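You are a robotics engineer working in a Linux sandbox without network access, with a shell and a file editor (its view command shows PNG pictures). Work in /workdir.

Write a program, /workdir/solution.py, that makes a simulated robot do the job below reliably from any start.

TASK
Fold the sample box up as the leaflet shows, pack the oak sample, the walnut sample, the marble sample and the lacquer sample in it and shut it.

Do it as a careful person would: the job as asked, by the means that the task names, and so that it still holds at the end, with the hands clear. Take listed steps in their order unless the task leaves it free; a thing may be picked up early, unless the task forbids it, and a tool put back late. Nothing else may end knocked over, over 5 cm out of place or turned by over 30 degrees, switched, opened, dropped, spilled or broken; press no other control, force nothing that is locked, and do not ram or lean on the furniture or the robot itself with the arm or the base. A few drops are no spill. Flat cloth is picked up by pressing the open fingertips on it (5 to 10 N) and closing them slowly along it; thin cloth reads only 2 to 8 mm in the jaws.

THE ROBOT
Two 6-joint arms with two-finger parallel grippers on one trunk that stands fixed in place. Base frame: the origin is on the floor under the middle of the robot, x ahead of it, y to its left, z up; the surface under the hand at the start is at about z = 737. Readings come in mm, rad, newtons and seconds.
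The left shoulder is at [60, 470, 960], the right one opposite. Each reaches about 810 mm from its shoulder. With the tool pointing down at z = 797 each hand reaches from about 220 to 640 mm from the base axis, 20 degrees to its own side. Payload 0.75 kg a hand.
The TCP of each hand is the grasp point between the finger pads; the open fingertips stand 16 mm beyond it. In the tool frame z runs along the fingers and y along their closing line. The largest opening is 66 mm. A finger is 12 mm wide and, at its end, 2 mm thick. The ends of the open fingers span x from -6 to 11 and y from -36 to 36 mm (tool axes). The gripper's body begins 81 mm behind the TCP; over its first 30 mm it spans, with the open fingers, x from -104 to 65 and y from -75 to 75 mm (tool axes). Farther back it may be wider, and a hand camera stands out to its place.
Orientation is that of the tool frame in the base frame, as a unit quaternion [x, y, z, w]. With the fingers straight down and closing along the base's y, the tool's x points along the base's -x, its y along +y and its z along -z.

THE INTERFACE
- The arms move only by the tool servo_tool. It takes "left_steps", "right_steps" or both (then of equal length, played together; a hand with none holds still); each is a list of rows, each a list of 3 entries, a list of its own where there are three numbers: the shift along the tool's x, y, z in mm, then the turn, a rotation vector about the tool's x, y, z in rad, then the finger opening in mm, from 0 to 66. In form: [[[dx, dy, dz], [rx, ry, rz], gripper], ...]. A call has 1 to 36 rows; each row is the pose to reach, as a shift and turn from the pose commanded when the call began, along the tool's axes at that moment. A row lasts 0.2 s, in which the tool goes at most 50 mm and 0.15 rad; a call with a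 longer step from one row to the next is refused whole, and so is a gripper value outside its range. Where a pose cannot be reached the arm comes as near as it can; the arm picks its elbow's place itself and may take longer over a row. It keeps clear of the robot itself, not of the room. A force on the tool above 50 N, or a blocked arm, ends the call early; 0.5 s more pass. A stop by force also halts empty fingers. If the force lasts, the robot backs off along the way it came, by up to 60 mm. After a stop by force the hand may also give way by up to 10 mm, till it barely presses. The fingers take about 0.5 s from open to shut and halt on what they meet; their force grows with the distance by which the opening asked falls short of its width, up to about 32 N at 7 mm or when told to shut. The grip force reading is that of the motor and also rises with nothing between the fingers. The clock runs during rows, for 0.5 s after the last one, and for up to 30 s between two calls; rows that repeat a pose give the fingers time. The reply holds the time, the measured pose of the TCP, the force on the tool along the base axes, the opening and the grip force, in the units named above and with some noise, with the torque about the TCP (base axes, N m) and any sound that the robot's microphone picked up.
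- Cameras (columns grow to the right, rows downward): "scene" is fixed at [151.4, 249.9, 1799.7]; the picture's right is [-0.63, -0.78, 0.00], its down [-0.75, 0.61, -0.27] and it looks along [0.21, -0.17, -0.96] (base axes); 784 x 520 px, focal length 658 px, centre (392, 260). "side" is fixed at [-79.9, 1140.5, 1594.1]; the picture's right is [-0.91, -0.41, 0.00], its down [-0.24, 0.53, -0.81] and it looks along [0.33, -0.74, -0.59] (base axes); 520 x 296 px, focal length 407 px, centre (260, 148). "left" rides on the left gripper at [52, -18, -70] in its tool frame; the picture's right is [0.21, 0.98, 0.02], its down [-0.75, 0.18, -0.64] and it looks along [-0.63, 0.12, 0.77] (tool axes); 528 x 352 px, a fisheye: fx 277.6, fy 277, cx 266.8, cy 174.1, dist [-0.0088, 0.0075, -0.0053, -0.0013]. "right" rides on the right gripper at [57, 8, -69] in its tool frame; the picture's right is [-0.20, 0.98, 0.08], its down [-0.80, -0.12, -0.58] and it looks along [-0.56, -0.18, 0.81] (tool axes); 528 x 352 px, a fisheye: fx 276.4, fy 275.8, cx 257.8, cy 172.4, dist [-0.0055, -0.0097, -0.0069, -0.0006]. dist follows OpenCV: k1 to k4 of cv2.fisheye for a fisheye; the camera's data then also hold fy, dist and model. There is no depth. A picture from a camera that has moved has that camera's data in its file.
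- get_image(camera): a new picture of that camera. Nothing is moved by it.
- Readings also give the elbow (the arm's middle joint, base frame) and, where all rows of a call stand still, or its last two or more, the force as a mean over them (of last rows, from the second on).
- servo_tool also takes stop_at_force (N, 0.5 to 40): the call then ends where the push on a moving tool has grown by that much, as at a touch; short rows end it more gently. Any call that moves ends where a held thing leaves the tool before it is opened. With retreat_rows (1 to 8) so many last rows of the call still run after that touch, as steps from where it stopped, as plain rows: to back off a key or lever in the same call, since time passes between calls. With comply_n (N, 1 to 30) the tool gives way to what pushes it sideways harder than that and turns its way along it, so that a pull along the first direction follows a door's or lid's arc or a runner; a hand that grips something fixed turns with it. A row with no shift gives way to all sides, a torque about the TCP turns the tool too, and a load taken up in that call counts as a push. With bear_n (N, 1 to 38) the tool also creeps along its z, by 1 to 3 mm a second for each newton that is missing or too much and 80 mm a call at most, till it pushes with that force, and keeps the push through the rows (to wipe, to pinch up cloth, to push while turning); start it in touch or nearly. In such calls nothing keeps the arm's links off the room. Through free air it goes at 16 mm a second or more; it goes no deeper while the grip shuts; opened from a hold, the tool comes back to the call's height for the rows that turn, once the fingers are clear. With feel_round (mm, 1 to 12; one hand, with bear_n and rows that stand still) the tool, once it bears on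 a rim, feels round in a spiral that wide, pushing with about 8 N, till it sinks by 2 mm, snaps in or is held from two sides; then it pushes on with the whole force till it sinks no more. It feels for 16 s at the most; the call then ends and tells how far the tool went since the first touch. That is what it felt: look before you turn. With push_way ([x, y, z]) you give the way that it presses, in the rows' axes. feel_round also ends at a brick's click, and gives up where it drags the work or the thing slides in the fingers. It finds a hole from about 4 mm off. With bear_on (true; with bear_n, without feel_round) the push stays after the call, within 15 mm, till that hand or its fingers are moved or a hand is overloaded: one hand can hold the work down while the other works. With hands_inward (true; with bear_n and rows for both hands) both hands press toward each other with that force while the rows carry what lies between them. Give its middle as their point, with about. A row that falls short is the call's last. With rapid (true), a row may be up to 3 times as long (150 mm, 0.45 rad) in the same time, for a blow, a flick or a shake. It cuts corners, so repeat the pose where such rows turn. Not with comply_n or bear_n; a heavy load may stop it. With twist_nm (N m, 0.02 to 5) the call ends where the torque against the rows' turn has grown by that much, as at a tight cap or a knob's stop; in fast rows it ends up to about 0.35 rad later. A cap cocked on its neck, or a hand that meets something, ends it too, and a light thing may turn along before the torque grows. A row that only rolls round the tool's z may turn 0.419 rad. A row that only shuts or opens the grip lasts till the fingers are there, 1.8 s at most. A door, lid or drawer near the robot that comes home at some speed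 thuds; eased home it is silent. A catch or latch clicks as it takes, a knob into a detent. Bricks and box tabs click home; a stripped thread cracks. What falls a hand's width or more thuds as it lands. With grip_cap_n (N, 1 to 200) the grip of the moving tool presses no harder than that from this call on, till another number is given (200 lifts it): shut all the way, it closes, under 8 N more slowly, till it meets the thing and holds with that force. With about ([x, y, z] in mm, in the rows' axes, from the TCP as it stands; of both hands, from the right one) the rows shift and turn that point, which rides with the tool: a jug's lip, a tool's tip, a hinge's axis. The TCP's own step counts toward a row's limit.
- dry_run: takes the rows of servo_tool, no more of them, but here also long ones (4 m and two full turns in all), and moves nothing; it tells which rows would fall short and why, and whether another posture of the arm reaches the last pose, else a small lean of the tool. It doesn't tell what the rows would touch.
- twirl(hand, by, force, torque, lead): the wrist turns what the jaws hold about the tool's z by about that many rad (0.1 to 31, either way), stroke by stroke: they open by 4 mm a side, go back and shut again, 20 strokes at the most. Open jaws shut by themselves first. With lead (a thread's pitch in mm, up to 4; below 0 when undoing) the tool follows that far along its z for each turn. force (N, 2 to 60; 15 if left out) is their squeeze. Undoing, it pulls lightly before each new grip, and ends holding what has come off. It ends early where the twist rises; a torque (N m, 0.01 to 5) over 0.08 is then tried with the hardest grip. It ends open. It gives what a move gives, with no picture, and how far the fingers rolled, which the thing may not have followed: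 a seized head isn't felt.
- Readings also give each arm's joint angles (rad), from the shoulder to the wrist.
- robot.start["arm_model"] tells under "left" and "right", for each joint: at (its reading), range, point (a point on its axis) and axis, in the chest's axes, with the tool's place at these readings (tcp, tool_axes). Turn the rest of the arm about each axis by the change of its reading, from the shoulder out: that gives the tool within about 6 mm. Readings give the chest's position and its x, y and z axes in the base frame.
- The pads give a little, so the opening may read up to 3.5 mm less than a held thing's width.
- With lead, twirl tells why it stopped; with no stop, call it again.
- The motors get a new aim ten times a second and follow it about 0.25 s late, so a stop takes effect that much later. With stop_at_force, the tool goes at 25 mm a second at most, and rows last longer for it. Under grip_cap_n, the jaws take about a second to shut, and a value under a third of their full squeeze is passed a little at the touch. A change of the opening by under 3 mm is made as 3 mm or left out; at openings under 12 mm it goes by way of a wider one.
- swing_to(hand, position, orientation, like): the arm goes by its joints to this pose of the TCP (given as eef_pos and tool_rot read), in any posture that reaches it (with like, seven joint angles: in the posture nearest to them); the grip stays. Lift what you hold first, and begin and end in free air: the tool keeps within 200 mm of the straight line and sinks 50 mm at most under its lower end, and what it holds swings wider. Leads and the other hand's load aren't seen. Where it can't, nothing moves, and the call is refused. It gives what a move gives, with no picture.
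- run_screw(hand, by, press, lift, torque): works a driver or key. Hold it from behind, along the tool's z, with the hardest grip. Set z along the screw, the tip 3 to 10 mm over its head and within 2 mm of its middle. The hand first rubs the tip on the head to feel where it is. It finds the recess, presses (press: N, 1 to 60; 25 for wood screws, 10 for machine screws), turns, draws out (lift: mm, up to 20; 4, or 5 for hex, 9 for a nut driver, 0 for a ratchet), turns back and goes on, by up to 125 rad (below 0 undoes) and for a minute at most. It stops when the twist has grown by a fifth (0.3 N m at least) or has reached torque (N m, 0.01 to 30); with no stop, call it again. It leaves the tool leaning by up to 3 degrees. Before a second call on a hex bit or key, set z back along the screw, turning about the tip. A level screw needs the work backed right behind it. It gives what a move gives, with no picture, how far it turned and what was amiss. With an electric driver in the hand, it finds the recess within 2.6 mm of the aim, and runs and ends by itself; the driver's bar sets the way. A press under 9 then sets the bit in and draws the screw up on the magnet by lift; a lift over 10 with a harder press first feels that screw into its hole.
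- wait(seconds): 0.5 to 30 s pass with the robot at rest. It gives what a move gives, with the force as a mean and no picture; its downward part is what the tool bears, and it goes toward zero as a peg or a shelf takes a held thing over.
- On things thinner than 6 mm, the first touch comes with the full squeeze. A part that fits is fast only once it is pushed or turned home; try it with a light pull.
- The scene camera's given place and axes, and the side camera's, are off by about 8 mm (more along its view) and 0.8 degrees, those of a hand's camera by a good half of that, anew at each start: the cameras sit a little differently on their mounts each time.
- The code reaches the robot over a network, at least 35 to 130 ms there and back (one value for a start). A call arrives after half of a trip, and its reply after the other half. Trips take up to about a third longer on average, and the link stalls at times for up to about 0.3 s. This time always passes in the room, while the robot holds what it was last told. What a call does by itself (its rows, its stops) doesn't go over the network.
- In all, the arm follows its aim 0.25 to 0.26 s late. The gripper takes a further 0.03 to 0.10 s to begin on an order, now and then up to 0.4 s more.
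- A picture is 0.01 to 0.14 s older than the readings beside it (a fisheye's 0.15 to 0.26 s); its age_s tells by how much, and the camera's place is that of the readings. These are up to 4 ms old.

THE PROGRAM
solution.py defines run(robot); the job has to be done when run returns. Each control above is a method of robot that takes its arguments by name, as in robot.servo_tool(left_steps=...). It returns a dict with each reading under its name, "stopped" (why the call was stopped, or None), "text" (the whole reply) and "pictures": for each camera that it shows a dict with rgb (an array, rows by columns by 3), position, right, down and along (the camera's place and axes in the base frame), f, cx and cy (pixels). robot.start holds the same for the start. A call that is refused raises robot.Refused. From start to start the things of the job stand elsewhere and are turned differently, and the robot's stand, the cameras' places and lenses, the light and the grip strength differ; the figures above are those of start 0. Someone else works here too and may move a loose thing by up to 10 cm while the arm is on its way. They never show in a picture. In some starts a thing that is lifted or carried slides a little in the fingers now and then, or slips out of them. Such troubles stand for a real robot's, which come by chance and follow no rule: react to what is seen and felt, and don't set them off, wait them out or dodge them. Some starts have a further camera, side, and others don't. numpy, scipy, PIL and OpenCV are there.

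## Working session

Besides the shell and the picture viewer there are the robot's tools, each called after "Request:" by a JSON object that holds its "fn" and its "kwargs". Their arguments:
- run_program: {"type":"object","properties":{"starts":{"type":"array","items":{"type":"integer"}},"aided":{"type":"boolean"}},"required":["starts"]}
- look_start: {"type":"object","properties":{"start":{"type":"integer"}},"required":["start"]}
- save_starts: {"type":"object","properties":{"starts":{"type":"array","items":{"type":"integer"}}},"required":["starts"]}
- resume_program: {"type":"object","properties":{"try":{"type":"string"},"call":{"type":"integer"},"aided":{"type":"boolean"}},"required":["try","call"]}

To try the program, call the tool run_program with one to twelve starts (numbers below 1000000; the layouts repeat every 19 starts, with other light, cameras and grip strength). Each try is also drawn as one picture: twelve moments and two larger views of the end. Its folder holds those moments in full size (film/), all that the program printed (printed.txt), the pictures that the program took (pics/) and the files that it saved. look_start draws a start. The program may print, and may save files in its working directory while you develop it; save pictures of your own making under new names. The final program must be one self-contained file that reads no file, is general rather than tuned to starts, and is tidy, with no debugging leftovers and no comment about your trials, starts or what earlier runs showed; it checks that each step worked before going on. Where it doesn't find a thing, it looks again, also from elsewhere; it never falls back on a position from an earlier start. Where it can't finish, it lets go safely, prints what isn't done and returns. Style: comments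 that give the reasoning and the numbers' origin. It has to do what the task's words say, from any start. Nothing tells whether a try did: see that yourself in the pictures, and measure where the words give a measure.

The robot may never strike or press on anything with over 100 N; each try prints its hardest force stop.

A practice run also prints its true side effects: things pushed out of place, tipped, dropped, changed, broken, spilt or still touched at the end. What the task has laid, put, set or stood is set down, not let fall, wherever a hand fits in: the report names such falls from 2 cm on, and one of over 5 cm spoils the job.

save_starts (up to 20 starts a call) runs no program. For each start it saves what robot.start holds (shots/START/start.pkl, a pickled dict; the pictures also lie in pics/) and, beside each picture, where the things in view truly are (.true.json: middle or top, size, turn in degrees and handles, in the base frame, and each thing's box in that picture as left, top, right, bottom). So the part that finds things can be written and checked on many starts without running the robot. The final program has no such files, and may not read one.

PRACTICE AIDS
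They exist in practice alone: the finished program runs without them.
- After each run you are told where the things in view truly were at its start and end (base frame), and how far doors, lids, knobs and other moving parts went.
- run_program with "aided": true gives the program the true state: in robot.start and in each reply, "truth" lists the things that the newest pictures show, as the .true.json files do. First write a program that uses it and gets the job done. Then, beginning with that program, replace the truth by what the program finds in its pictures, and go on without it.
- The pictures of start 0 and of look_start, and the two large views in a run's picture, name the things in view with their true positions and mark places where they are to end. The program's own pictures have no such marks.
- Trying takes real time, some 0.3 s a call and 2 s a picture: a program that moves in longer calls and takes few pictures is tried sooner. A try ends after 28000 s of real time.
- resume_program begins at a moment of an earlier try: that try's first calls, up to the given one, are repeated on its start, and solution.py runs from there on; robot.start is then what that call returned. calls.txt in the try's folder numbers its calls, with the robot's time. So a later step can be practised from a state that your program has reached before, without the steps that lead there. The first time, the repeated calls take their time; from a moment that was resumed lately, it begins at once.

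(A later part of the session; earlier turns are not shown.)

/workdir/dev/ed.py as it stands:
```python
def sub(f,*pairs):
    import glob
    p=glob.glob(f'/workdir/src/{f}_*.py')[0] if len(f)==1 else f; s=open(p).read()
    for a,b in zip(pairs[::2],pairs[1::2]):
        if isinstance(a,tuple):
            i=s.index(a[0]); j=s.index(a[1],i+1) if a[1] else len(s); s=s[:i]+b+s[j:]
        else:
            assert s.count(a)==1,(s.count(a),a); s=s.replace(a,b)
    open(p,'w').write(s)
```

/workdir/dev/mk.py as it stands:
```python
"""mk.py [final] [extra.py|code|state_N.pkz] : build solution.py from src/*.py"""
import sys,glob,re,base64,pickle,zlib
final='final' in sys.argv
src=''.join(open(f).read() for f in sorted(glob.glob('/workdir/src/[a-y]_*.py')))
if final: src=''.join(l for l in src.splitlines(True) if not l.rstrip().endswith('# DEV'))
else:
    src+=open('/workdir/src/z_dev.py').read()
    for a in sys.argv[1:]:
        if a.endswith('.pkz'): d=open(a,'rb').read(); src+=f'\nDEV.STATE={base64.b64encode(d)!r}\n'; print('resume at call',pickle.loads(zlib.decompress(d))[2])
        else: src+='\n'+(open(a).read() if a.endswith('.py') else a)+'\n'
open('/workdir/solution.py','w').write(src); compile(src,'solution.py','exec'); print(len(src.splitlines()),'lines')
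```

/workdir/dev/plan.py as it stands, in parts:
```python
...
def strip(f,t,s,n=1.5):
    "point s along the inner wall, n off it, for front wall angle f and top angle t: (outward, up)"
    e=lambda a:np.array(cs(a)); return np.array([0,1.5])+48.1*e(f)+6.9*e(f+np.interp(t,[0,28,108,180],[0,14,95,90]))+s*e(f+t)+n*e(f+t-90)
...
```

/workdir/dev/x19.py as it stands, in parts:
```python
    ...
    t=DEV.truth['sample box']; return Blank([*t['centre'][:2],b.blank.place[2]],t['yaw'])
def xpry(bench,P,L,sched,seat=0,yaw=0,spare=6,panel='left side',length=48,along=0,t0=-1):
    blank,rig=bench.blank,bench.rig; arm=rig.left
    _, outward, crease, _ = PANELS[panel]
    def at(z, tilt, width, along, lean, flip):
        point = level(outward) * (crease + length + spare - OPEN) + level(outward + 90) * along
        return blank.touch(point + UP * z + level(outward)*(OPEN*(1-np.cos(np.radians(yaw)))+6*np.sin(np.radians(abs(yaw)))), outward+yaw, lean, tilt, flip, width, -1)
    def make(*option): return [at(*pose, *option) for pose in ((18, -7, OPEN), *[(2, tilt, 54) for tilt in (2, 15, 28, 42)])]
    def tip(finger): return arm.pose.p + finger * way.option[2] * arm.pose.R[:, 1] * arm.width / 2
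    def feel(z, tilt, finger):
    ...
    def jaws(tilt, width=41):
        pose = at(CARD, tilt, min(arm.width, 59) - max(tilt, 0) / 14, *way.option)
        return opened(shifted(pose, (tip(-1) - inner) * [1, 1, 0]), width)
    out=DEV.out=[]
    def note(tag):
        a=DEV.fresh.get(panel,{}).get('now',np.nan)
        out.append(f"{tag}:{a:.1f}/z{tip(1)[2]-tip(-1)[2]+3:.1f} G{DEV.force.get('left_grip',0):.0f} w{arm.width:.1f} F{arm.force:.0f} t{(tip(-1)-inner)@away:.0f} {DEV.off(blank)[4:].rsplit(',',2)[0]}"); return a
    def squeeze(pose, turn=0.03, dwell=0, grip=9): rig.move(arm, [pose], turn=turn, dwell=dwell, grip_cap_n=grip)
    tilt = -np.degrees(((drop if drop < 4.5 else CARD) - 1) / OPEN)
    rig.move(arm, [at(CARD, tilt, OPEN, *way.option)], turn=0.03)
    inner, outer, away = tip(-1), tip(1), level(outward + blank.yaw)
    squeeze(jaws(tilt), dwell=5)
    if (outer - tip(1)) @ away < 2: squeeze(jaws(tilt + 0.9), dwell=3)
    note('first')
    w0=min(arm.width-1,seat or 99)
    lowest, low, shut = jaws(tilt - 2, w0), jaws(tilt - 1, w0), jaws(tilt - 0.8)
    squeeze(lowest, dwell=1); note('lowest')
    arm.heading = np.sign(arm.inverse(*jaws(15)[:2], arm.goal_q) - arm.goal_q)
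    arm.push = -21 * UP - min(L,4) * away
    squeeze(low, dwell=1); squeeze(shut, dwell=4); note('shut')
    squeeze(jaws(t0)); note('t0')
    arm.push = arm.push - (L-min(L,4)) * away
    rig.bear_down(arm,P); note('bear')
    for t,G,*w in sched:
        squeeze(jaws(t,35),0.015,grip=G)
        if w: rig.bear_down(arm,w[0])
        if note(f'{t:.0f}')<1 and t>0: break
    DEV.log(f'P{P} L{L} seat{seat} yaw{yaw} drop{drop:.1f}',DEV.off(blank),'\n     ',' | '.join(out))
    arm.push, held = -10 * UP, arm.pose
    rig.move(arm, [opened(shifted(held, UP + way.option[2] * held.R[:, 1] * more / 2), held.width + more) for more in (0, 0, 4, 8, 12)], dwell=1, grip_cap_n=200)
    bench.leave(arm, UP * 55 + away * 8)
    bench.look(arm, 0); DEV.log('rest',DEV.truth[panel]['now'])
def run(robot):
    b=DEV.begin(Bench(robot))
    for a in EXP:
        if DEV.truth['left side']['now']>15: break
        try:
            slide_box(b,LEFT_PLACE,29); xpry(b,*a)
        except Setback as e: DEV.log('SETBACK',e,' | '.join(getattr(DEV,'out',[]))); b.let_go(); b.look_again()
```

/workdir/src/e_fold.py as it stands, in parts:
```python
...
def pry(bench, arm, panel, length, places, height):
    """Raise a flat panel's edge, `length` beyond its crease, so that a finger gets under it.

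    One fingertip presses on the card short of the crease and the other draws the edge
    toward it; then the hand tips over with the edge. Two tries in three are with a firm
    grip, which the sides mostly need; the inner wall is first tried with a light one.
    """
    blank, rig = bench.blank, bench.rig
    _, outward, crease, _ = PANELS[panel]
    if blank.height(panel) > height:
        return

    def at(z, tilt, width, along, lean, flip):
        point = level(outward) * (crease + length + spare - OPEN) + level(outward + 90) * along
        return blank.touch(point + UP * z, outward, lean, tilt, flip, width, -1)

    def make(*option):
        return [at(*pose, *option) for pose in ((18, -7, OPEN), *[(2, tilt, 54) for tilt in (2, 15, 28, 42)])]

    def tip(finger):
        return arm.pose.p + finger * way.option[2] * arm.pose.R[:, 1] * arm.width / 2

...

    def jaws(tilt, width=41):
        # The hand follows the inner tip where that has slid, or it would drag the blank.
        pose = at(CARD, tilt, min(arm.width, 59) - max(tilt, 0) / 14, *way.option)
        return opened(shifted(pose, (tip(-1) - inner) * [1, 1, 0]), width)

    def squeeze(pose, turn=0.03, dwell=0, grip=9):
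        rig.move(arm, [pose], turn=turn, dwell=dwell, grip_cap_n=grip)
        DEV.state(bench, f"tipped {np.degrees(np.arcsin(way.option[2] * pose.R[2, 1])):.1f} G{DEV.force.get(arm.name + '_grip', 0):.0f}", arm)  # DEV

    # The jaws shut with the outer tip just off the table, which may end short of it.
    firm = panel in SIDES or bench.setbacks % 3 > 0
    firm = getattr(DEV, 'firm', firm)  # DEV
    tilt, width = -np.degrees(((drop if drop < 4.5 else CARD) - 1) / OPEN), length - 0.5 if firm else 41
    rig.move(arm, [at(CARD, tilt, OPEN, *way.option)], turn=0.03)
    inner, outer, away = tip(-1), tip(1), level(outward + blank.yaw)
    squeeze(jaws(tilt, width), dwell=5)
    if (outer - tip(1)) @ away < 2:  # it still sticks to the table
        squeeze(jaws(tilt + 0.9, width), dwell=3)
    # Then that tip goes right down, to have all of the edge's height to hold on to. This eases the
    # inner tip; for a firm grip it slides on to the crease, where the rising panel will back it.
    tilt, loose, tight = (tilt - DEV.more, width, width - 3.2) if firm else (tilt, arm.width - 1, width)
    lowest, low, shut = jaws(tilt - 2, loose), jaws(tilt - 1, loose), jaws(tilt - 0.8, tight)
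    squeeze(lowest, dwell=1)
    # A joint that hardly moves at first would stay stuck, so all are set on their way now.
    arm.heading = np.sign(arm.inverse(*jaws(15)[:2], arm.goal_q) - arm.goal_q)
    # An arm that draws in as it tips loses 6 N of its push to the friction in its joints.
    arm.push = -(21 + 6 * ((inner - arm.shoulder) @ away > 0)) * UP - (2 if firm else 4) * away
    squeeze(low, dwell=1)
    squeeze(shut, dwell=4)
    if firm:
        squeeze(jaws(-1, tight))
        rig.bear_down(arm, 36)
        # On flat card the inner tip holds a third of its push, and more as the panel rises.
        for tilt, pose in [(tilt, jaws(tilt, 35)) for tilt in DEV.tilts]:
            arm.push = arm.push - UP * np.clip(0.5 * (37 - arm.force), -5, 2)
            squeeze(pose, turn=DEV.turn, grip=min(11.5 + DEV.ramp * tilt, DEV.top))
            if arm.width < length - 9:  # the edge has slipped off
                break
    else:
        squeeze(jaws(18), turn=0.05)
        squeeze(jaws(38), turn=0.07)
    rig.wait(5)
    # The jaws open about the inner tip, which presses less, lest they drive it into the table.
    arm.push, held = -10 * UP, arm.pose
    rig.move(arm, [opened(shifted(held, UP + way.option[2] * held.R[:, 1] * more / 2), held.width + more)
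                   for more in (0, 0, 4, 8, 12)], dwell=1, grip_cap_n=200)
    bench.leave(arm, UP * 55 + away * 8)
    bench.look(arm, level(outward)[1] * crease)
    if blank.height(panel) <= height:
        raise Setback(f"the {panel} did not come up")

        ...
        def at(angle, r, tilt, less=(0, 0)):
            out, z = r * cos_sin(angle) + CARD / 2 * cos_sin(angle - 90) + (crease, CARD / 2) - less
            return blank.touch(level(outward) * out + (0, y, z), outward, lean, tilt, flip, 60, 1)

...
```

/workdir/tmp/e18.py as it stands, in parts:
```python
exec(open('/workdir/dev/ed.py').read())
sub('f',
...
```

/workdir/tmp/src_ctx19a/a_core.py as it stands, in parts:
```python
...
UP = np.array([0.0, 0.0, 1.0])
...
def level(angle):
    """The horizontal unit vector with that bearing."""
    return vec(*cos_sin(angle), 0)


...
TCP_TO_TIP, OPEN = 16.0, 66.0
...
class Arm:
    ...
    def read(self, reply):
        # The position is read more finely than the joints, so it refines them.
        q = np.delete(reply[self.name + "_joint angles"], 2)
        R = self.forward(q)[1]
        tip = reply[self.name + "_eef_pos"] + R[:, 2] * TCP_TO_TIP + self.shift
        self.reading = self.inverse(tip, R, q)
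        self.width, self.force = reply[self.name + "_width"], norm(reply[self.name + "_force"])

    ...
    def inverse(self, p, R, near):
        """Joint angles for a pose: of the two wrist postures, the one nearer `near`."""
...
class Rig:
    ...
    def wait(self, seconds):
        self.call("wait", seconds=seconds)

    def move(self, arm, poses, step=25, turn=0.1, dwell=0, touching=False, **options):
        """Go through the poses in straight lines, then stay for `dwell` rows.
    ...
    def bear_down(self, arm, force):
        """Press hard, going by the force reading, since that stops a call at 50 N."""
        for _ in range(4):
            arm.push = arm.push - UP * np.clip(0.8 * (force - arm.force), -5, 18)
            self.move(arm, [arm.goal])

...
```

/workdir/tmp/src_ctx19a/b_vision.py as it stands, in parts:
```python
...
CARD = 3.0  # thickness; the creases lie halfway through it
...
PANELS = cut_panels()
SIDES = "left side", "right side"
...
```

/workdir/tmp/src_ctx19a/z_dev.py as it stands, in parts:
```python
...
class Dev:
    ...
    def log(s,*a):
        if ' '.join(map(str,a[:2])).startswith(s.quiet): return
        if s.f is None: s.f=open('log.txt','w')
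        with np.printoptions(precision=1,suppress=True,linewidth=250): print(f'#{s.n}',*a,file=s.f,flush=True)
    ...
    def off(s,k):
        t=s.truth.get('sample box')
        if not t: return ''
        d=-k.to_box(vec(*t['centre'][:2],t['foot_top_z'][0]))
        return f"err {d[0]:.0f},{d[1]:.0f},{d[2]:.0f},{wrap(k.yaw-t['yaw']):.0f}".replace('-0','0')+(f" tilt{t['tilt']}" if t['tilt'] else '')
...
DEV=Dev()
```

```bash
cd /workdir && python3 - <<'E'
s=open('dev/x19.py').read()
a=s.index("    for t,G,*w in sched:"); b=s.index("    arm.push, held")
s=s[:a]+'''    G=sched; res=[]
    for t,pose in [(t,jaws(t,35)) for t in (-1,3,6,7.5,9,10.5,12,13.5,15,17)]:
        arm.push = arm.push - UP * np.clip(0.5 * (P - arm.force), -5, 2)
        squeeze(pose,0.015,grip=G); a=DEV.fresh.get(panel,{}).get('now',np.nan)
        res.append(f"{a:.1f}({a-np.degrees(np.arcsin(way.option[2]*arm.pose.R[2,1])):.1f}) G{DEV.force.get('left_grip',0):.0f} w{arm.width:.1f}")
        if arm.width<40: break
    DEV.log(f'P{P} L{L} G{G} seat{seat} drop{drop:.1f} F{arm.force:.0f}',DEV.off(blank),' | '.join(res))
'''+s[b:]
s=s.replace("squeeze(jaws(tilt), dwell=5)","squeeze(jaws(tilt,47.5), dwell=5, grip=9 if seat else 6)").replace("jaws(tilt - 0.8)","jaws(tilt - 0.8,44.3)")
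s=s.replace("['now']>15","['now']>1.5")
open('dev/x21.py','w').write(s)
E
python3 dev/mk.py runs/140_start4005/state_2.pkz dev/x21.py "EXP=[(37,4,10.5,47.5),(37,4,10.5,0),(22,2,10.5,47.5),(37,2,7,47.5),(37,2,7,0),(37,4,13.5,47.5),(25,2,13.5,47.5),(42,4,13.5,0),(42,6,13.5,0)]"
```

```text
resume at call 182
2818 lines
```

Request:
{"fn": "resume_program", "kwargs": {"try": "140_start4005", "call": 182, "aided": true}}

```text
start 4005: the program ran to its end; ended at 865 s after 325 calls; force stops 0; side effects: none; picture: runs/151_start4005/film.png
truly, at the start (base frame, mm): sample box middle [472.0, 234.0, 736.0], turned 2.0 degrees; oak sample middle [567.0, -74.0, 744.0], turned 161.0 degrees; sample box inside top [472.0, 236.0, 737.0], turned 2.0 degrees; walnut sample middle [350.0, -78.0, 744.0], turned -57.0 degrees; marble sample middle [543.0, -199.0, 744.0], turned 155.0 degrees; lacquer sample middle [465.0, -111.0, 744.0], turned -110.0 degrees; sample box left front ear middle [362.0, 117.0, 736.0], turned to -0.0 degrees (shut 90.0, open 0.0); sample box left side middle [357.0, 229.0, 736.0], turned to 0.0 degrees (shut 90.0, open 0.0); sample box front wall middle [477.0, 123.0, 736.0], turned to -0.0 degrees (shut 90.0, open 0.0); sample box wall top middle [478.0, 96.0, 736.0], turned to -0.0 degrees (shut 90.0, open 0.0); sample box inner wall middle [479.0, 69.0, 736.0], turned to 0.0 degrees (shut 90.0, open 0.0); sample box left back ear middle [352.0, 339.0, 736.0], turned to 0.0 degrees (shut 90.0, open 0.0); sample box right front ear middle [592.0, 126.0, 736.0], turned to -0.0 degrees (shut 90.0, open 0.0); sample box back wall middle [468.0, 345.0, 736.0], turned to -0.0 degrees (shut 90.0, open 0.0); sample box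 right side middle [588.0, 239.0, 736.0], turned to 0.0 degrees (shut 90.0, open 0.0); sample box right back ear middle [583.0, 349.0, 736.0], turned to 0.0 degrees (shut 90.0, open 0.0)
truly, at the end (base frame, mm): sample box middle [415.0, 76.0, 736.0], turned -1.0 degrees; oak sample middle [593.0, -308.0, 744.0], turned 106.0 degrees; sample box inside top [415.0, 78.0, 738.0], turned -1.0 degrees; walnut sample middle [263.0, -260.0, 744.0], turned -45.0 degrees; marble sample middle [551.0, -218.0, 744.0], turned 116.0 degrees; lacquer sample middle [494.0, -298.0, 744.0], turned -67.0 degrees; sample box back wall middle [416.0, 187.0, 736.0], turned to -0.0 degrees (shut 90.0, open 0.0); sample box right side middle [530.0, 75.0, 736.0], turned to 0.0 degrees (shut 90.0, open 0.0); sample box right back ear middle [531.0, 185.0, 736.0], turned to 0.1 degrees (shut 90.0, open 0.0); sample box front wall middle [413.0, -35.0, 736.0], turned to 0.0 degrees (shut 90.0, open 0.0); sample box left side middle [299.0, 78.0, 736.0], turned to 0.0 degrees (shut 90.0, open 0.0); sample box left back ear middle [300.0, 188.0, 736.0], turned to 0.2 degrees (shut 90.0, open 0.0); sample box right front ear middle [529.0, -38.0, 736.0], turned to 0.0 degrees (shut 90.0, open 0.0); sample box wall top middle [413.0, -62.0, 736.0], turned to 0.0 degrees (shut 90.0, open 0.0); sample box lid middle [417.0, 292.0, 736.0], turned to 0.0 degrees (shut 90.0, open 0.0); sample box inner wall middle [413.0, -89.0, 736.0], turned to -0.0 degrees (shut 90.0, open 0.0)
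truly, parts that move: sample box left front ear turns from 90 (shut) to 0 (open) degrees: -0 at the start, -0 to -0 on the way, 0 at the end; sample box left side turns from 90 (shut) to 0 (open) degrees: 0 at the start, 0 to 14.4 on the way, 0 at the end; sample box front wall turns from 90 (shut) to 0 (open) degrees: -0 at the start, -0 to -0 on the way, 0 at the end; sample box wall top turns from 90 (shut) to 0 (open) degrees: -0 at the start, -0 to -0 on the way, 0 at the end; sample box inner wall turns from 90 (shut) to 0 (open) degrees: 0 at the start, 0 to 0 on the way, -0 at the end; sample box left back ear turns from 90 (shut) to 0 (open) degrees: 0 at the start, 0 to 0.2 on the way, 0.2 at the end; sample box right front ear turns from 90 (shut) to 0 (open) degrees: -0 at the start, -0 to -0 on the way, 0 at the end; sample box back wall turns from 90 (shut) to 0 (open) degrees: -0 at the start, -0 to 0.1 on the way, -0 at the end
```

```bash
cd /workdir && grep  "seat\|SETB\|rest" runs/151*/log.txt | cut -c1-330
```

```text
#202 P37 L4 G10.5 seat47.5 drop7.5 F32 err -14,6,1,0 1.5(2.6) G10 w46.0 | 5.1(2.7) G8 w45.9 | 7.9(2.5) G9 w45.8 | 9.3(2.4) G9 w45.8 | 9.8(1.8) G9 w45.8 | 0.0(-9.2) G0 w34.5
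#208 rest 0.0
#229 P37 L4 G10.5 seat0 drop2.7 F32 err -9,4,1,0 1.4(2.5) G10 w51.4 | 5.2(2.6) G9 w51.2 | 8.0(2.8) G9 w51.1 | 9.7(2.8) G9 w51.0 | 11.3(3.0) G8 w51.0 | 12.7(2.9) G9 w50.8 | 0.1(-10.7) G0 w35.8
#235 rest 0.1
#256 P22 L2 G10.5 seat47.5 drop2.6 F18 err -8,4,1,0 1.4(2.4) G9 w46.4 | 5.3(2.5) G8 w46.3 | 8.1(2.3) G10 w46.1 | 9.2(2.3) G10 w46.1 | 10.6(2.1) G9 w46.1 | 0.0(-10.1) G0 w36.1
#262 rest 0.0
#280 P37 L2 G7 seat47.5 drop2.6 F34 err -5,3,1,0 1.2(2.3) G8 w46.5 | 4.4(2.3) G8 w46.5 | 6.5(1.6) G8 w46.5 | 0.6(-5.8) G0 w34.1
#286 rest 0.6
#357 P37 L2 G7 seat0 drop7.4 F33 err -6,3,1,0 1.8(2.7) G7 w50.6 | 5.8(3.0) G7 w50.4 | 8.5(2.9) G7 w50.3 | 9.9(3.1) G6 w50.3 | 11.6(3.0) G6 w50.2 | 0.0(-10.2) G0 w47.1 | 0.1(-11.0) G0 w35.5
#363 rest 0.1
#386 P37 L4 G13.5 seat47.5 drop8.1 F33 err -13,5,1,0 1.4(2.7) G13 w46.0 | 5.0(2.7) G13 w45.9 | 8.0(2.7) G12 w45.9 | 9.3(2.5) G12 w45.8 | 10.4(2.4) G12 w45.8 | 0.0(-9.3) G0 w33.9
#392 rest 0.0
#413 P25 L2 G13.5 seat47.5 drop2.6 F23 err -7,3,1,0 1.5(2.3) G11 w46.3 | 5.0(2.4) G11 w46.1 | 7.9(2.1) G13 w46.0 | 9.1(2.1) G13 w45.9 | 10.4(2.0) G13 w45.9 | 11.0(1.2) G12 w45.8 | 0.0(-11.5) G0 w34.7
#419 rest 0.0
#441 P42 L4 G13.5 seat0 drop2.6 F36 err -9,2,1,0 1.4(2.5) G13 w51.6 | 5.3(2.8) G12 w51.4 | 8.4(3.0) G12 w51.4 | 9.7(3.1) G11 w51.2 | 12.0(3.2) G13 w51.1 | 12.8(3.4) G13 w51.0 | 14.4(3.5) G12 w51.0 | 0.1(-12.4) G0 w35.4
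#447 rest 0.1
#501 P42 L6 G13.5 seat0 drop8.1 F37 err -11,1,1,0 1.5(2.5) G13 w49.4 | 5.1(2.5) G12 w49.1 | 8.0(2.6) G12 w49.1 | 9.5(2.7) G12 w49.1 | 10.9(2.7) G12 w49.0 | 12.1(2.7) G11 w48.9 | 0.0(-10.8) G0 w34.1
#507 rest 0.0
```

```bash
cd /workdir && sed -n '/    def touch/,/    def pinch/p' src/b_vision.py | head -24; python3 - <<'E'
s=open('dev/x21.py').read()
s=s.replace("seat=0,yaw=0,","seat=0,rock=0,yaw=0,")
s=s.replace("""    def jaws(tilt, width=41):
        pose = at(CARD, tilt, min(arm.width, 59) - max(tilt, 0) / 14, *way.option)""","""    def jaws(tilt, width=41, rock=0):
        pose = at(CARD, tilt, min(arm.width, 59) - max(tilt, 0) / 14, *np.add(way.option,(0,rock,0)))""")
s=s.replace("[(t,jaws(t,35)) for t in (-1,3,6,7.5,9,10.5,12,13.5,15,17)]","[(t,jaws(t,35,rock*(t>-1))) for t in (-1,-.9,3,5,6.5,8,9.5,11,12.5,14,16)]")
s=s.replace("squeeze(pose,0.015,grip=G)","squeeze(pose,0.05 if t==-.9 else 0.015,grip=G)").replace("seat{seat} drop","seat{seat} rock{rock} drop")
open('dev/x21.py','w').write(s)
E
python3 dev/mk.py runs/140_start4005/state_2.pkz dev/x21.py "EXP=[(37,2,7,47.5,20),(37,2,7,47.5,-20),(37,4,10.5,47.5,20),(37,2,7,0,20),(37,4,10.5,0,20),(40,4,13.5,0,20)]"
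```

```text
    def touch(self, point, closing, lean=0, tilt=0, flip=1, width=OPEN, finger=0):
        """The pose that puts a fingertip's lower corner at a point of the box frame.

        `finger` is 1 for the one on the side of the bearing `closing`, -1 for the
        other and 0 for the middle between them.
        """
        R = hand_axes(closing, lean, tilt, flip)
        corner = vec(-6 * np.sign(round(R[2, 0], 2)), finger * flip * width / 2, 0)
        return Pose(self.to_base(point - R @ corner), rot_z(self.yaw) @ R, width)

    def pinch(self, panel, point, coming_from, lean, flip, width):
resume at call 182
2818 lines
```

Request:
{"fn": "resume_program", "kwargs": {"try": "140_start4005", "call": 182, "aided": true}}

```text
start 4005: the program ran to its end; ended at 616 s after 190 calls; force stops 0; side effects: none; picture: runs/152_start4005/film.png
truly, at the start (base frame, mm): sample box middle [472.0, 234.0, 736.0], turned 2.0 degrees; oak sample middle [567.0, -74.0, 744.0], turned 161.0 degrees; sample box inside top [472.0, 236.0, 737.0], turned 2.0 degrees; walnut sample middle [350.0, -78.0, 744.0], turned -57.0 degrees; marble sample middle [543.0, -199.0, 744.0], turned 155.0 degrees; lacquer sample middle [465.0, -111.0, 744.0], turned -110.0 degrees; sample box left front ear middle [362.0, 117.0, 736.0], turned to -0.0 degrees (shut 90.0, open 0.0); sample box left side middle [357.0, 229.0, 736.0], turned to 0.0 degrees (shut 90.0, open 0.0); sample box front wall middle [477.0, 123.0, 736.0], turned to -0.0 degrees (shut 90.0, open 0.0); sample box wall top middle [478.0, 96.0, 736.0], turned to -0.0 degrees (shut 90.0, open 0.0); sample box inner wall middle [479.0, 69.0, 736.0], turned to 0.0 degrees (shut 90.0,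 open 0.0); sample box left back ear middle [352.0, 339.0, 736.0], turned to 0.0 degrees (shut 90.0, open 0.0); sample box right front ear middle [592.0, 126.0, 736.0], turned to -0.0 degrees (shut 90.0, open 0.0); sample box back wall middle [468.0, 345.0, 736.0], turned to -0.0 degrees (shut 90.0, open 0.0); sample box right side middle [588.0, 239.0, 736.0], turned to 0.0 degrees (shut 90.0, open 0.0); sample box right back ear middle [583.0, 349.0, 736.0], turned to 0.0 degrees (shut 90.0, open 0.0)
truly, at the end (base frame, mm): sample box middle [413.0, 71.0, 736.0], turned -1.0 degrees; oak sample middle [593.0, -308.0, 744.0], turned 106.0 degrees; sample box inside top [413.0, 73.0, 738.0], turned -1.0 degrees; walnut sample middle [263.0, -260.0, 744.0], turned -45.0 degrees; marble sample middle [551.0, -218.0, 744.0], turned 116.0 degrees; lacquer sample middle [494.0, -298.0, 744.0], turned -67.0 degrees; sample box back wall middle [415.0, 182.0, 736.0], turned to -0.0 degrees (shut 90.0, open 0.0); sample box right side middle [529.0, 69.0, 736.0], turned to -0.0 degrees (shut 90.0, open 0.0); sample box right back ear middle [530.0, 180.0, 736.0], turned to 0.0 degrees (shut 90.0, open 0.0); sample box left side middle [298.0, 72.0, 736.0], turned to 0.0 degrees (shut 90.0, open 0.0); sample box front wall middle [412.0, -40.0, 736.0], turned to 0.0 degrees (shut 90.0, open 0.0); sample box left back ear middle [299.0, 183.0, 736.0], turned to 0.1 degrees (shut 90.0, open 0.0); sample box right front ear middle [527.0, -43.0, 736.0], turned to 0.0 degrees (shut 90.0, open 0.0); sample box lid middle [416.0, 287.0, 736.0], turned to 0.0 degrees (shut 90.0, open 0.0); sample box wall top middle [412.0, -67.0, 736.0], turned to 0.0 degrees (shut 90.0, open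 0.0); sample box right lid wing middle [522.0, 289.0, 736.0], turned to 0.0 degrees (shut 90.0, open 0.0)
truly, parts that move: sample box left front ear turns from 90 (shut) to 0 (open) degrees: -0 at the start, -0 to 0.1 on the way, 0.1 at the end; sample box left side turns from 90 (shut) to 0 (open) degrees: 0 at the start, 0 to 14.1 on the way, 0 at the end; sample box front wall turns from 90 (shut) to 0 (open) degrees: -0 at the start, -0 to -0 on the way, 0 at the end; sample box wall top turns from 90 (shut) to 0 (open) degrees: -0 at the start, -0 to -0 on the way, 0 at the end; sample box inner wall turns from 90 (shut) to 0 (open) degrees: 0 at the start, 0 to 0 on the way, -0 at the end; sample box left back ear turns from 90 (shut) to 0 (open) degrees: 0 at the start, 0 to 0.1 on the way, 0.1 at the end; sample box right front ear turns from 90 (shut) to 0 (open) degrees: -0 at the start, -0 to -0 on the way, 0 at the end; sample box back wall turns from 90 (shut) to 0 (open) degrees: -0 at the start, -0 to -0 on the way, -0 at the end
```

```bash
cd /workdir && grep  "seat\|SETB\|rest" runs/152*/log.txt | cut -c1-330
```

```text
#203 P37 L2 G7 seat47.5 rock20 drop7.2 F34 err -6,2,1,0 1.4(2.3) G6 w46.5 | 1.4(3.0) G5 w46.4 | 5.2(3.0) G5 w46.3 | 6.9(3.0) G6 w46.3 | 7.7(2.2) G5 w46.1 | 0.1(-6.9) G0 w33.4
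#210 rest 0.1
#231 P37 L2 G7 seat47.5 rock-20 drop7.9 F32 err -9,8,1,0 1.7(2.8) G8 w48.0 | 1.1(2.3) G8 w48.0 | 4.6(2.4) G8 w47.8 | 6.6(2.5) G7 w47.8 | 7.7(2.5) G7 w47.8 | 9.0(2.2) G7 w47.7 | 0.1(-7.9) G0 w34.7
#237 rest 0.1
#261 P37 L4 G10.5 seat47.5 rock20 drop2.4 F34 err -11,-3,1,0 1.2(2.4) G10 w47.5 | 1.4(3.0) G10 w46.8 | 5.2(2.9) G9 w46.7 | 7.0(2.8) G8 w46.5 | 8.4(2.7) G9 w46.5 | 9.8(2.7) G9 w46.5 | 11.2(2.7) G8 w46.5 | 12.7(2.9) G8 w46.4 | 13.7(2.2) G10 w46.3 | 0.0(-12.9) G0 w34.2
#267 rest 0.0
#290 P37 L2 G7 seat0 rock20 drop2.6 F33 err 1,-3,1,0 1.2(2.5) G6 w54.2 | 1.4(2.9) G6 w54.2 | 5.5(3.3) G5 w54.0 | 7.6(3.4) G6 w54.0 | 8.6(3.1) G6 w53.8 | 9.4(2.5) G4 w53.7 | 0.0(-8.4) G0 w34.5
#296 rest 0.0
#322 P37 L4 G10.5 seat0 rock20 drop2.5 F33 err -12,-3,1,1 0.8(2.1) G10 w49.0 | 1.3(2.9) G10 w48.8 | 4.8(2.9) G9 w48.8 | 6.9(3.1) G8 w48.6 | 8.4(3.0) G9 w48.6 | 10.1(3.0) G9 w48.4 | 11.1(3.0) G10 w48.4 | 12.7(3.1) G9 w48.4 | 14.1(3.0) G9 w48.2 | 0.0(-12.3) G0 w44.9 | 0.0(-14.1) G0 w34.3
#328 rest 0.0
#366 P40 L4 G13.5 seat0 rock20 drop7.8 F35 err -10,6,1,1 1.4(2.8) G13 w50.7 | 1.4(3.2) G12 w50.6 | 5.0(3.5) G12 w50.4 | 7.3(3.7) G12 w50.4 | 8.7(3.6) G12 w50.4 | 9.7(3.5) G11 w50.3 | 11.8(3.7) G11 w50.3 | 13.0(3.9) G11 w50.2 | 13.4(2.8) G12 w49.8 | 0.0(-12.2) G0 w34.2
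#372 rest 0.0
```

```bash
cd /workdir && sed -i 's/for t in (-1,-.9,3,5,6.5,8,9.5,11,12.5,14,16)/for t in (-1,3,7,9.5,11,12.5,14,16,19,23,28)/' dev/x21.py && python3 dev/mk.py runs/140_start4005/state_2.pkz dev/x21.py "EXP=[(40,10,10.5,0),(40,10,13.5,0),(40,14,13.5,0),(40,14,16.5,0),(40,14,16.5,47.5),(40,14,21,47.5)]"
```

```text
resume at call 182
2818 lines
```

Request:
{"fn": "resume_program", "kwargs": {"try": "140_start4005", "call": 182, "aided": true}}

```text
start 4005: the program ran to its end; ended at 674 s after 219 calls; force stops 2, the hardest at 50 N; side effects: none; picture: runs/153_start4005/film.png
truly, at the start (base frame, mm): sample box middle [472.0, 234.0, 736.0], turned 2.0 degrees; oak sample middle [567.0, -74.0, 744.0], turned 161.0 degrees; sample box inside top [472.0, 236.0, 737.0], turned 2.0 degrees; walnut sample middle [350.0, -78.0, 744.0], turned -57.0 degrees; marble sample middle [543.0, -199.0, 744.0], turned 155.0 degrees; lacquer sample middle [465.0, -111.0, 744.0], turned -110.0 degrees; sample box left front ear middle [362.0, 117.0, 736.0], turned to -0.0 degrees (shut 90.0, open 0.0); sample box left side middle [357.0, 229.0, 736.0], turned to 0.0 degrees (shut 90.0, open 0.0); sample box front wall middle [477.0, 123.0, 736.0], turned to -0.0 degrees (shut 90.0, open 0.0); sample box wall top middle [478.0, 96.0, 736.0], turned to -0.0 degrees (shut 90.0, open 0.0); sample box inner wall middle [479.0, 69.0, 736.0], turned to 0.0 degrees (shut 90.0, open 0.0); sample box left back ear middle [352.0, 339.0, 736.0], turned to 0.0 degrees (shut 90.0, open 0.0); sample box right front ear middle [592.0, 126.0, 736.0], turned to -0.0 degrees (shut 90.0, open 0.0); sample box back wall middle [468.0, 345.0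, 736.0], turned to -0.0 degrees (shut 90.0, open 0.0); sample box right side middle [588.0, 239.0, 736.0], turned to 0.0 degrees (shut 90.0, open 0.0); sample box right back ear middle [583.0, 349.0, 736.0], turned to 0.0 degrees (shut 90.0, open 0.0)
truly, at the end (base frame, mm): sample box middle [438.0, 80.0, 736.0], turned 3.0 degrees; oak sample middle [593.0, -308.0, 744.0], turned 106.0 degrees; sample box inside top [438.0, 82.0, 738.0], turned 3.0 degrees; walnut sample middle [263.0, -260.0, 744.0], turned -45.0 degrees; marble sample middle [551.0, -218.0, 744.0], turned 116.0 degrees; lacquer sample middle [494.0, -298.0, 744.0], turned -67.0 degrees; sample box back wall middle [433.0, 191.0, 736.0], turned to -0.0 degrees (shut 90.0, open 0.0); sample box right back ear middle [548.0, 195.0, 736.0], turned to 0.0 degrees (shut 90.0, open 0.0); sample box right side middle [553.0, 85.0, 736.0], turned to 0.1 degrees (shut 90.0, open 0.0); sample box lid middle [428.0, 296.0, 736.0], turned to 0.0 degrees (shut 90.0, open 0.0); sample box left back ear middle [318.0, 185.0, 736.0], turned to 0.4 degrees (shut 90.0, open 0.0); sample box left side middle [322.0, 75.0, 736.0], turned to 0.0 degrees (shut 90.0, open 0.0); sample box right lid wing middle [534.0, 304.0, 736.0], turned to 0.0 degrees (shut 90.0, open 0.0); sample box front wall middle [443.0, -30.0, 736.0], turned to 0.0 degrees (shut 90.0, open 0.0); sample box right front ear middle [558.0, -27.0, 736.0], turned to 0.0 degrees (shut 90.0, open 0.0); sample box wall top middle [444.0, -58.0, 736.0], turned to 0.0 degrees (shut 90.0, open 0.0)
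truly, parts that move: sample box left front ear turns from 90 (shut) to 0 (open) degrees: -0 at the start, -0 to 0.1 on the way, 0.1 at the end; sample box left side turns from 90 (shut) to 0 (open) degrees: 0 at the start, 0 to 13.4 on the way, 0 at the end; sample box front wall turns from 90 (shut) to 0 (open) degrees: -0 at the start, -0 to -0 on the way, 0 at the end; sample box wall top turns from 90 (shut) to 0 (open) degrees: -0 at the start, -0 to -0 on the way, 0 at the end; sample box inner wall turns from 90 (shut) to 0 (open) degrees: 0 at the start, 0 to 0 on the way, -0 at the end; sample box left back ear turns from 90 (shut) to 0 (open) degrees: 0 at the start, 0 to 0.4 on the way, 0.4 at the end; sample box right front ear turns from 90 (shut) to 0 (open) degrees: -0 at the start, -0 to -0 on the way, 0 at the end; sample box back wall turns from 90 (shut) to 0 (open) degrees: -0 at the start, -0 to 0.1 on the way, -0 at the end
```

```bash
cd /workdir && grep  "seat\|SETB\|rest" runs/153*/log.txt | cut -c1-330
```

```text
#201 P40 L10 G10.5 seat0 rock0 drop7.3 F40 err -25,0,1,0 1.0(2.7) G10 w45.1 | 4.4(2.7) G10 w45.1 | 7.7(2.4) G10 w45.2 | 0.0(-7.6) G0 w33.7
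#208 rest 0.0
#232 P40 L10 G13.5 seat0 rock0 drop2.5 F34 err -21,-2,1,0 0.4(2.0) G13 w51.1 | 3.9(2.2) G12 w51.0 | 8.1(2.6) G12 w50.8 | 10.2(2.9) G11 w50.7 | 11.8(3.0) G10 w50.7 | 13.4(2.9) G12 w50.3 | 0.0(-11.6) G0 w35.8
#238 rest 0.0
#275 SETBACK the left arm was stopped: stopped in row 2 (left hand): the force on the tool passed its limit at 50 N (the readings are from after the stop); the commanded pose is now the measured one first:0.3/z1.6 G7 w55.0 F21 t3 -3,1 | lowest:-0.0/z0.1 G0 w52.6 F14 t5 -3,1 | shut:0.0/z0.4 G7 w52.1 F20 t3 -5,1 | t0:1.7/z1.8 G6 w
#318 SETBACK the left arm was stopped: stopped in row 1 (left hand): the force on the tool passed its limit at 50 N (the readings are from after the stop); the commanded pose is now the measured one first:0.2/z1.4 G4 w56.2 F22 t2 -3,5 | lowest:0.0/z-0.5 G0 w54.7 F13 t3 -4,5 | shut:0.0/z0.4 G7 w53.0 F21 t2 -6,6 | t0:1.5/z1.7 G7 w
#350 P40 L14 G16.5 seat47.5 rock0 drop2.6 F38 err -34,-3,1,0 0.0(2.3) G15 w44.5 | 3.6(2.1) G15 w44.5 | 6.6(1.8) G15 w44.5 | 0.0(-7.0) G0 w34.1
#356 rest 0.0
#395 P40 L14 G21 seat47.5 rock0 drop3.1 F38 err -35,-4,1,0 0.1(2.0) G20 w45.0 | 3.6(1.9) G19 w45.0 | 7.0(1.9) G19 w45.0 | 0.0(-7.4) G0 w34.3
#401 rest 0.0
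```

```bash
cd /workdir && sed -i 's/ w{arm.width:.1f}")$/ w{arm.width:.1f} F{arm.force:.0f}")/; s/for t in (-1,3,7,9.5,11,12.5,14,16,19,23,28)/for t in (0,4,8,11,14,17,23,28)/' dev/x21.py && python3 dev/mk.py runs/140_start4005/state_2.pkz dev/x21.py "xpry.__defaults__=xpry.__defaults__[:-1]+(0,);EXP=[(43,4,15,0),(43,4,16.5,0),(43,3,13.5,0),(45,4,15,0),(45,4,16.5,0)]"
```

```text
resume at call 182
2818 lines
```

Request:
{"fn": "resume_program", "kwargs": {"try": "140_start4005", "call": 182, "aided": true}}

```text
start 4005: the program ran to its end; ended at 418 s after 54 calls; force stops 0; side effects: none; picture: runs/154_start4005/film.png
truly, at the start (base frame, mm): sample box middle [472.0, 234.0, 736.0], turned 2.0 degrees; oak sample middle [567.0, -74.0, 744.0], turned 161.0 degrees; sample box inside top [472.0, 236.0, 737.0], turned 2.0 degrees; walnut sample middle [350.0, -78.0, 744.0], turned -57.0 degrees; marble sample middle [543.0, -199.0, 744.0], turned 155.0 degrees; lacquer sample middle [465.0, -111.0, 744.0], turned -110.0 degrees; sample box left front ear middle [362.0, 117.0, 736.0], turned to -0.0 degrees (shut 90.0, open 0.0); sample box left side middle [357.0, 229.0, 736.0], turned to 0.0 degrees (shut 90.0, open 0.0); sample box front wall middle [477.0, 123.0, 736.0], turned to -0.0 degrees (shut 90.0, open 0.0); sample box wall top middle [478.0, 96.0, 736.0], turned to -0.0 degrees (shut 90.0, open 0.0); sample box inner wall middle [479.0, 69.0, 736.0], turned to 0.0 degrees (shut 90.0, open 0.0); sample box left back ear middle [352.0, 339.0, 736.0], turned to 0.0 degrees (shut 90.0, open 0.0); sample box right front ear middle [592.0, 126.0, 736.0], turned to -0.0 degrees (shut 90.0, open 0.0); sample box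 back wall middle [468.0, 345.0, 736.0], turned to -0.0 degrees (shut 90.0, open 0.0); sample box right side middle [588.0, 239.0, 736.0], turned to 0.0 degrees (shut 90.0, open 0.0); sample box right back ear middle [583.0, 349.0, 736.0], turned to 0.0 degrees (shut 90.0, open 0.0)
truly, at the end (base frame, mm): sample box middle [429.0, 70.0, 736.0], turned -4.0 degrees; oak sample middle [593.0, -308.0, 744.0], turned 106.0 degrees; sample box inside top [429.0, 72.0, 738.0], turned -4.0 degrees; walnut sample middle [263.0, -260.0, 744.0], turned -45.0 degrees; marble sample middle [551.0, -218.0, 744.0], turned 116.0 degrees; lacquer sample middle [494.0, -298.0, 744.0], turned -67.0 degrees; sample box back wall middle [437.0, 181.0, 736.0], turned to -0.0 degrees (shut 90.0, open 0.0); sample box right side middle [545.0, 62.0, 736.0], turned to 0.0 degrees (shut 90.0, open 0.0); sample box right back ear middle [553.0, 172.0, 736.0], turned to 0.0 degrees (shut 90.0, open 0.0); sample box left side middle [314.0, 79.0, 737.0], turned to 1.9 degrees (shut 90.0, open 0.0); sample box front wall middle [421.0, -40.0, 736.0], turned to 0.0 degrees (shut 90.0, open 0.0); sample box left back ear middle [322.0, 189.0, 737.0], turned to 0.1 degrees (shut 90.0, open 0.0); sample box right front ear middle [536.0, -50.0, 736.0], turned to 0.0 degrees (shut 90.0, open 0.0); sample box wall top middle [419.0, -68.0, 736.0], turned to 0.0 degrees (shut 90.0, open 0.0); sample box lid middle [445.0, 286.0, 736.0], turned to 0.0 degrees (shut 90.0, open 0.0); sample box inner wall middle [417.0, -94.0, 736.0], turned to -0.0 degrees (shut 90.0, open 0.0)
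truly, parts that move: sample box left front ear turns from 90 (shut) to 0 (open) degrees: -0 at the start, -0 to -0 on the way, 0 at the end; sample box left side turns from 90 (shut) to 0 (open) degrees: 0 at the start, 0 to 17.2 on the way, 1.9 at the end; sample box front wall turns from 90 (shut) to 0 (open) degrees: -0 at the start, -0 to -0 on the way, 0 at the end; sample box wall top turns from 90 (shut) to 0 (open) degrees: -0 at the start, -0 to -0 on the way, 0 at the end; sample box inner wall turns from 90 (shut) to 0 (open) degrees: 0 at the start, 0 to 0 on the way, -0 at the end; sample box left back ear turns from 90 (shut) to 0 (open) degrees: 0 at the start, 0 to 0.1 on the way, 0.1 at the end; sample box right front ear turns from 90 (shut) to 0 (open) degrees: -0 at the start, -0 to -0 on the way, 0 at the end; sample box back wall turns from 90 (shut) to 0 (open) degrees: -0 at the start, -0 to -0 on the way, -0 at the end
```

```bash
cd /workdir && grep  "seat\|SETB\|rest" runs/154*/log.txt | cut -c1-330
```

```text
#201 P43 L4 G15 seat0 rock0 drop7.2 F38 err -15,4,1,1 2.3(2.6) G13 w47.7 F45 | 6.0(2.5) G12 w47.6 F46 | 9.6(2.5) G15 w47.2 F48 | 12.2(2.3) G14 w46.7 F46 | 0.1(-12.4) G0 w33.5 F38
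#207 rest 0.0
#229 P43 L4 G16.5 seat0 rock0 drop2.8 F43 err -14,1,1,0 2.3(2.5) G15 w52.6 F42 | 6.3(2.8) G14 w52.3 F44 | 10.5(3.1) G14 w51.4 F45 | 12.6(2.1) G16 w46.0 F42 | 14.8(1.8) G16 w45.9 F44 | 17.2(1.4) G15 w45.8 F44 | 1.9(-19.3) G0 w33.0 F43
#236 rest 1.9
```

```bash
cd /workdir && python3 - <<'E'
exec(open('/workdir/dev/ed.py').read())
sub('e',('''    toward it; then the hand tips over with the edge. Two''','''    """
    blank, rig = bench.blank, bench.rig
    _, outward, crease, _ = PANELS[panel]
    if blank.height'''),'''    toward it; then the hand tips over with the edge.
''',
'''    def jaws(tilt, width=41):''','''    def jaws(tilt, width=length - 10):''',
('''    # The jaws shut with the outer tip just off the table, which may end short of it.
''','''    rig.wait(5)
    # The jaws open about'''),'''    # The jaws shut with the outer tip just off the table, which may end short of it.
    # Then that tip goes right down, to have all of the edge's height to hold on to.
    # The inner tip slides easily meanwhile, and must not get beyond the crease.
    tilt, least = -np.degrees(((drop if drop < 4.5 else CARD) - 1) / OPEN), length - 0.5
    rig.move(arm, [at(CARD, tilt, OPEN, *way.option)], turn=0.03)
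    inner, outer, away = tip(-1), tip(1), level(outward + blank.yaw)
    squeeze(jaws(tilt, least), dwell=5)
    if (outer - tip(1)) @ away < 2:  # it still sticks to the table
        squeeze(jaws(tilt + 0.9, least), dwell=3)
    loose = max(arm.width - 1, least)
    lowest, low, shut = jaws(tilt - 2, loose), jaws(tilt - 1, loose), jaws(tilt - 0.8, least - 4)
    squeeze(lowest, dwell=1)
    # A joint that hardly moves at first would stay stuck, so all are set on their way now.
    arm.heading = np.sign(arm.inverse(*jaws(15)[:2], arm.goal_q) - arm.goal_q)
    # An arm that draws in as it tips loses 6 N of its push to the friction in its joints.
    arm.push = -(21 + 6 * ((inner - arm.shoulder) @ away > 0)) * UP - 4 * away
    squeeze(low, dwell=1)
    squeeze(shut, dwell=4)
    if panel in SIDES or bench.setbacks % 3:
        # The inner tip holds on flat card with a third of its push or more. With slippery pads
        # that is too little, so every other try squeezes on till the rising panel backs that tip.
        hard = bench.setbacks % 2
        squeeze(jaws(-0.5, least - 4))
        rig.bear_down(arm, 36)
        for tilt in (3, 7, 11, 16, 26, 41):
            arm.push = arm.push - UP * np.clip(0.6 * (37 + 3 * hard - arm.force), -5, 3)
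            squeeze(jaws(tilt), turn=0.015, grip=min(11.5 + 0.7 * tilt, 13.5 + 8 * hard))
            if arm.width < length - 8:  # the edge has slipped off
                break
    else:  # the inner wall mostly comes with a light grip, since two creases share its bend
        squeeze(jaws(18), turn=0.05)
        squeeze(jaws(38), turn=0.07)
''')
E
python3 dev/mk.py "DEV.patience=10;DEV.last=3"; cat > dev/prysum.py <<'E'
import sys,glob,re
for d in sorted(sum((glob.glob(f'/workdir/runs/{n}_*') for n in sys.argv[1:]),[])):
    out=[];cur=None
    for l in open(d+'/log.txt'):
        if '=====' in l: out.append('|'+l.split()[2])
        elif ' drop ' in l: cur=[0,0,0]
        elif 'tipped' in l and cur:
            m=re.search(r'(LS|RS|IW)=(-?\d+)',l); w=float(re.search(r' w([\d.]+)',l)[1]); g=int(re.search(r' G(-?\d+)',l)[1])
            cur[2]=max(cur[2],int(re.search(r' F(\d+)',l)[1]))
            if m and int(m[2])>=cur[0]: cur[0]=int(m[2]); cur[1]=w
        elif ' look ' in l and cur: out.append(f'{cur[0]}°w{cur[1]:.0f}F{cur[2]}'); cur=None
        elif 'SETBACK' in l: out.append('x' if 'come up' in l else '['+l.split('SETBACK')[1].strip()[:40]+']'); cur=None
    print(d.split('/')[-1],' '.join(out))
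E
```

```text
2752 lines
```

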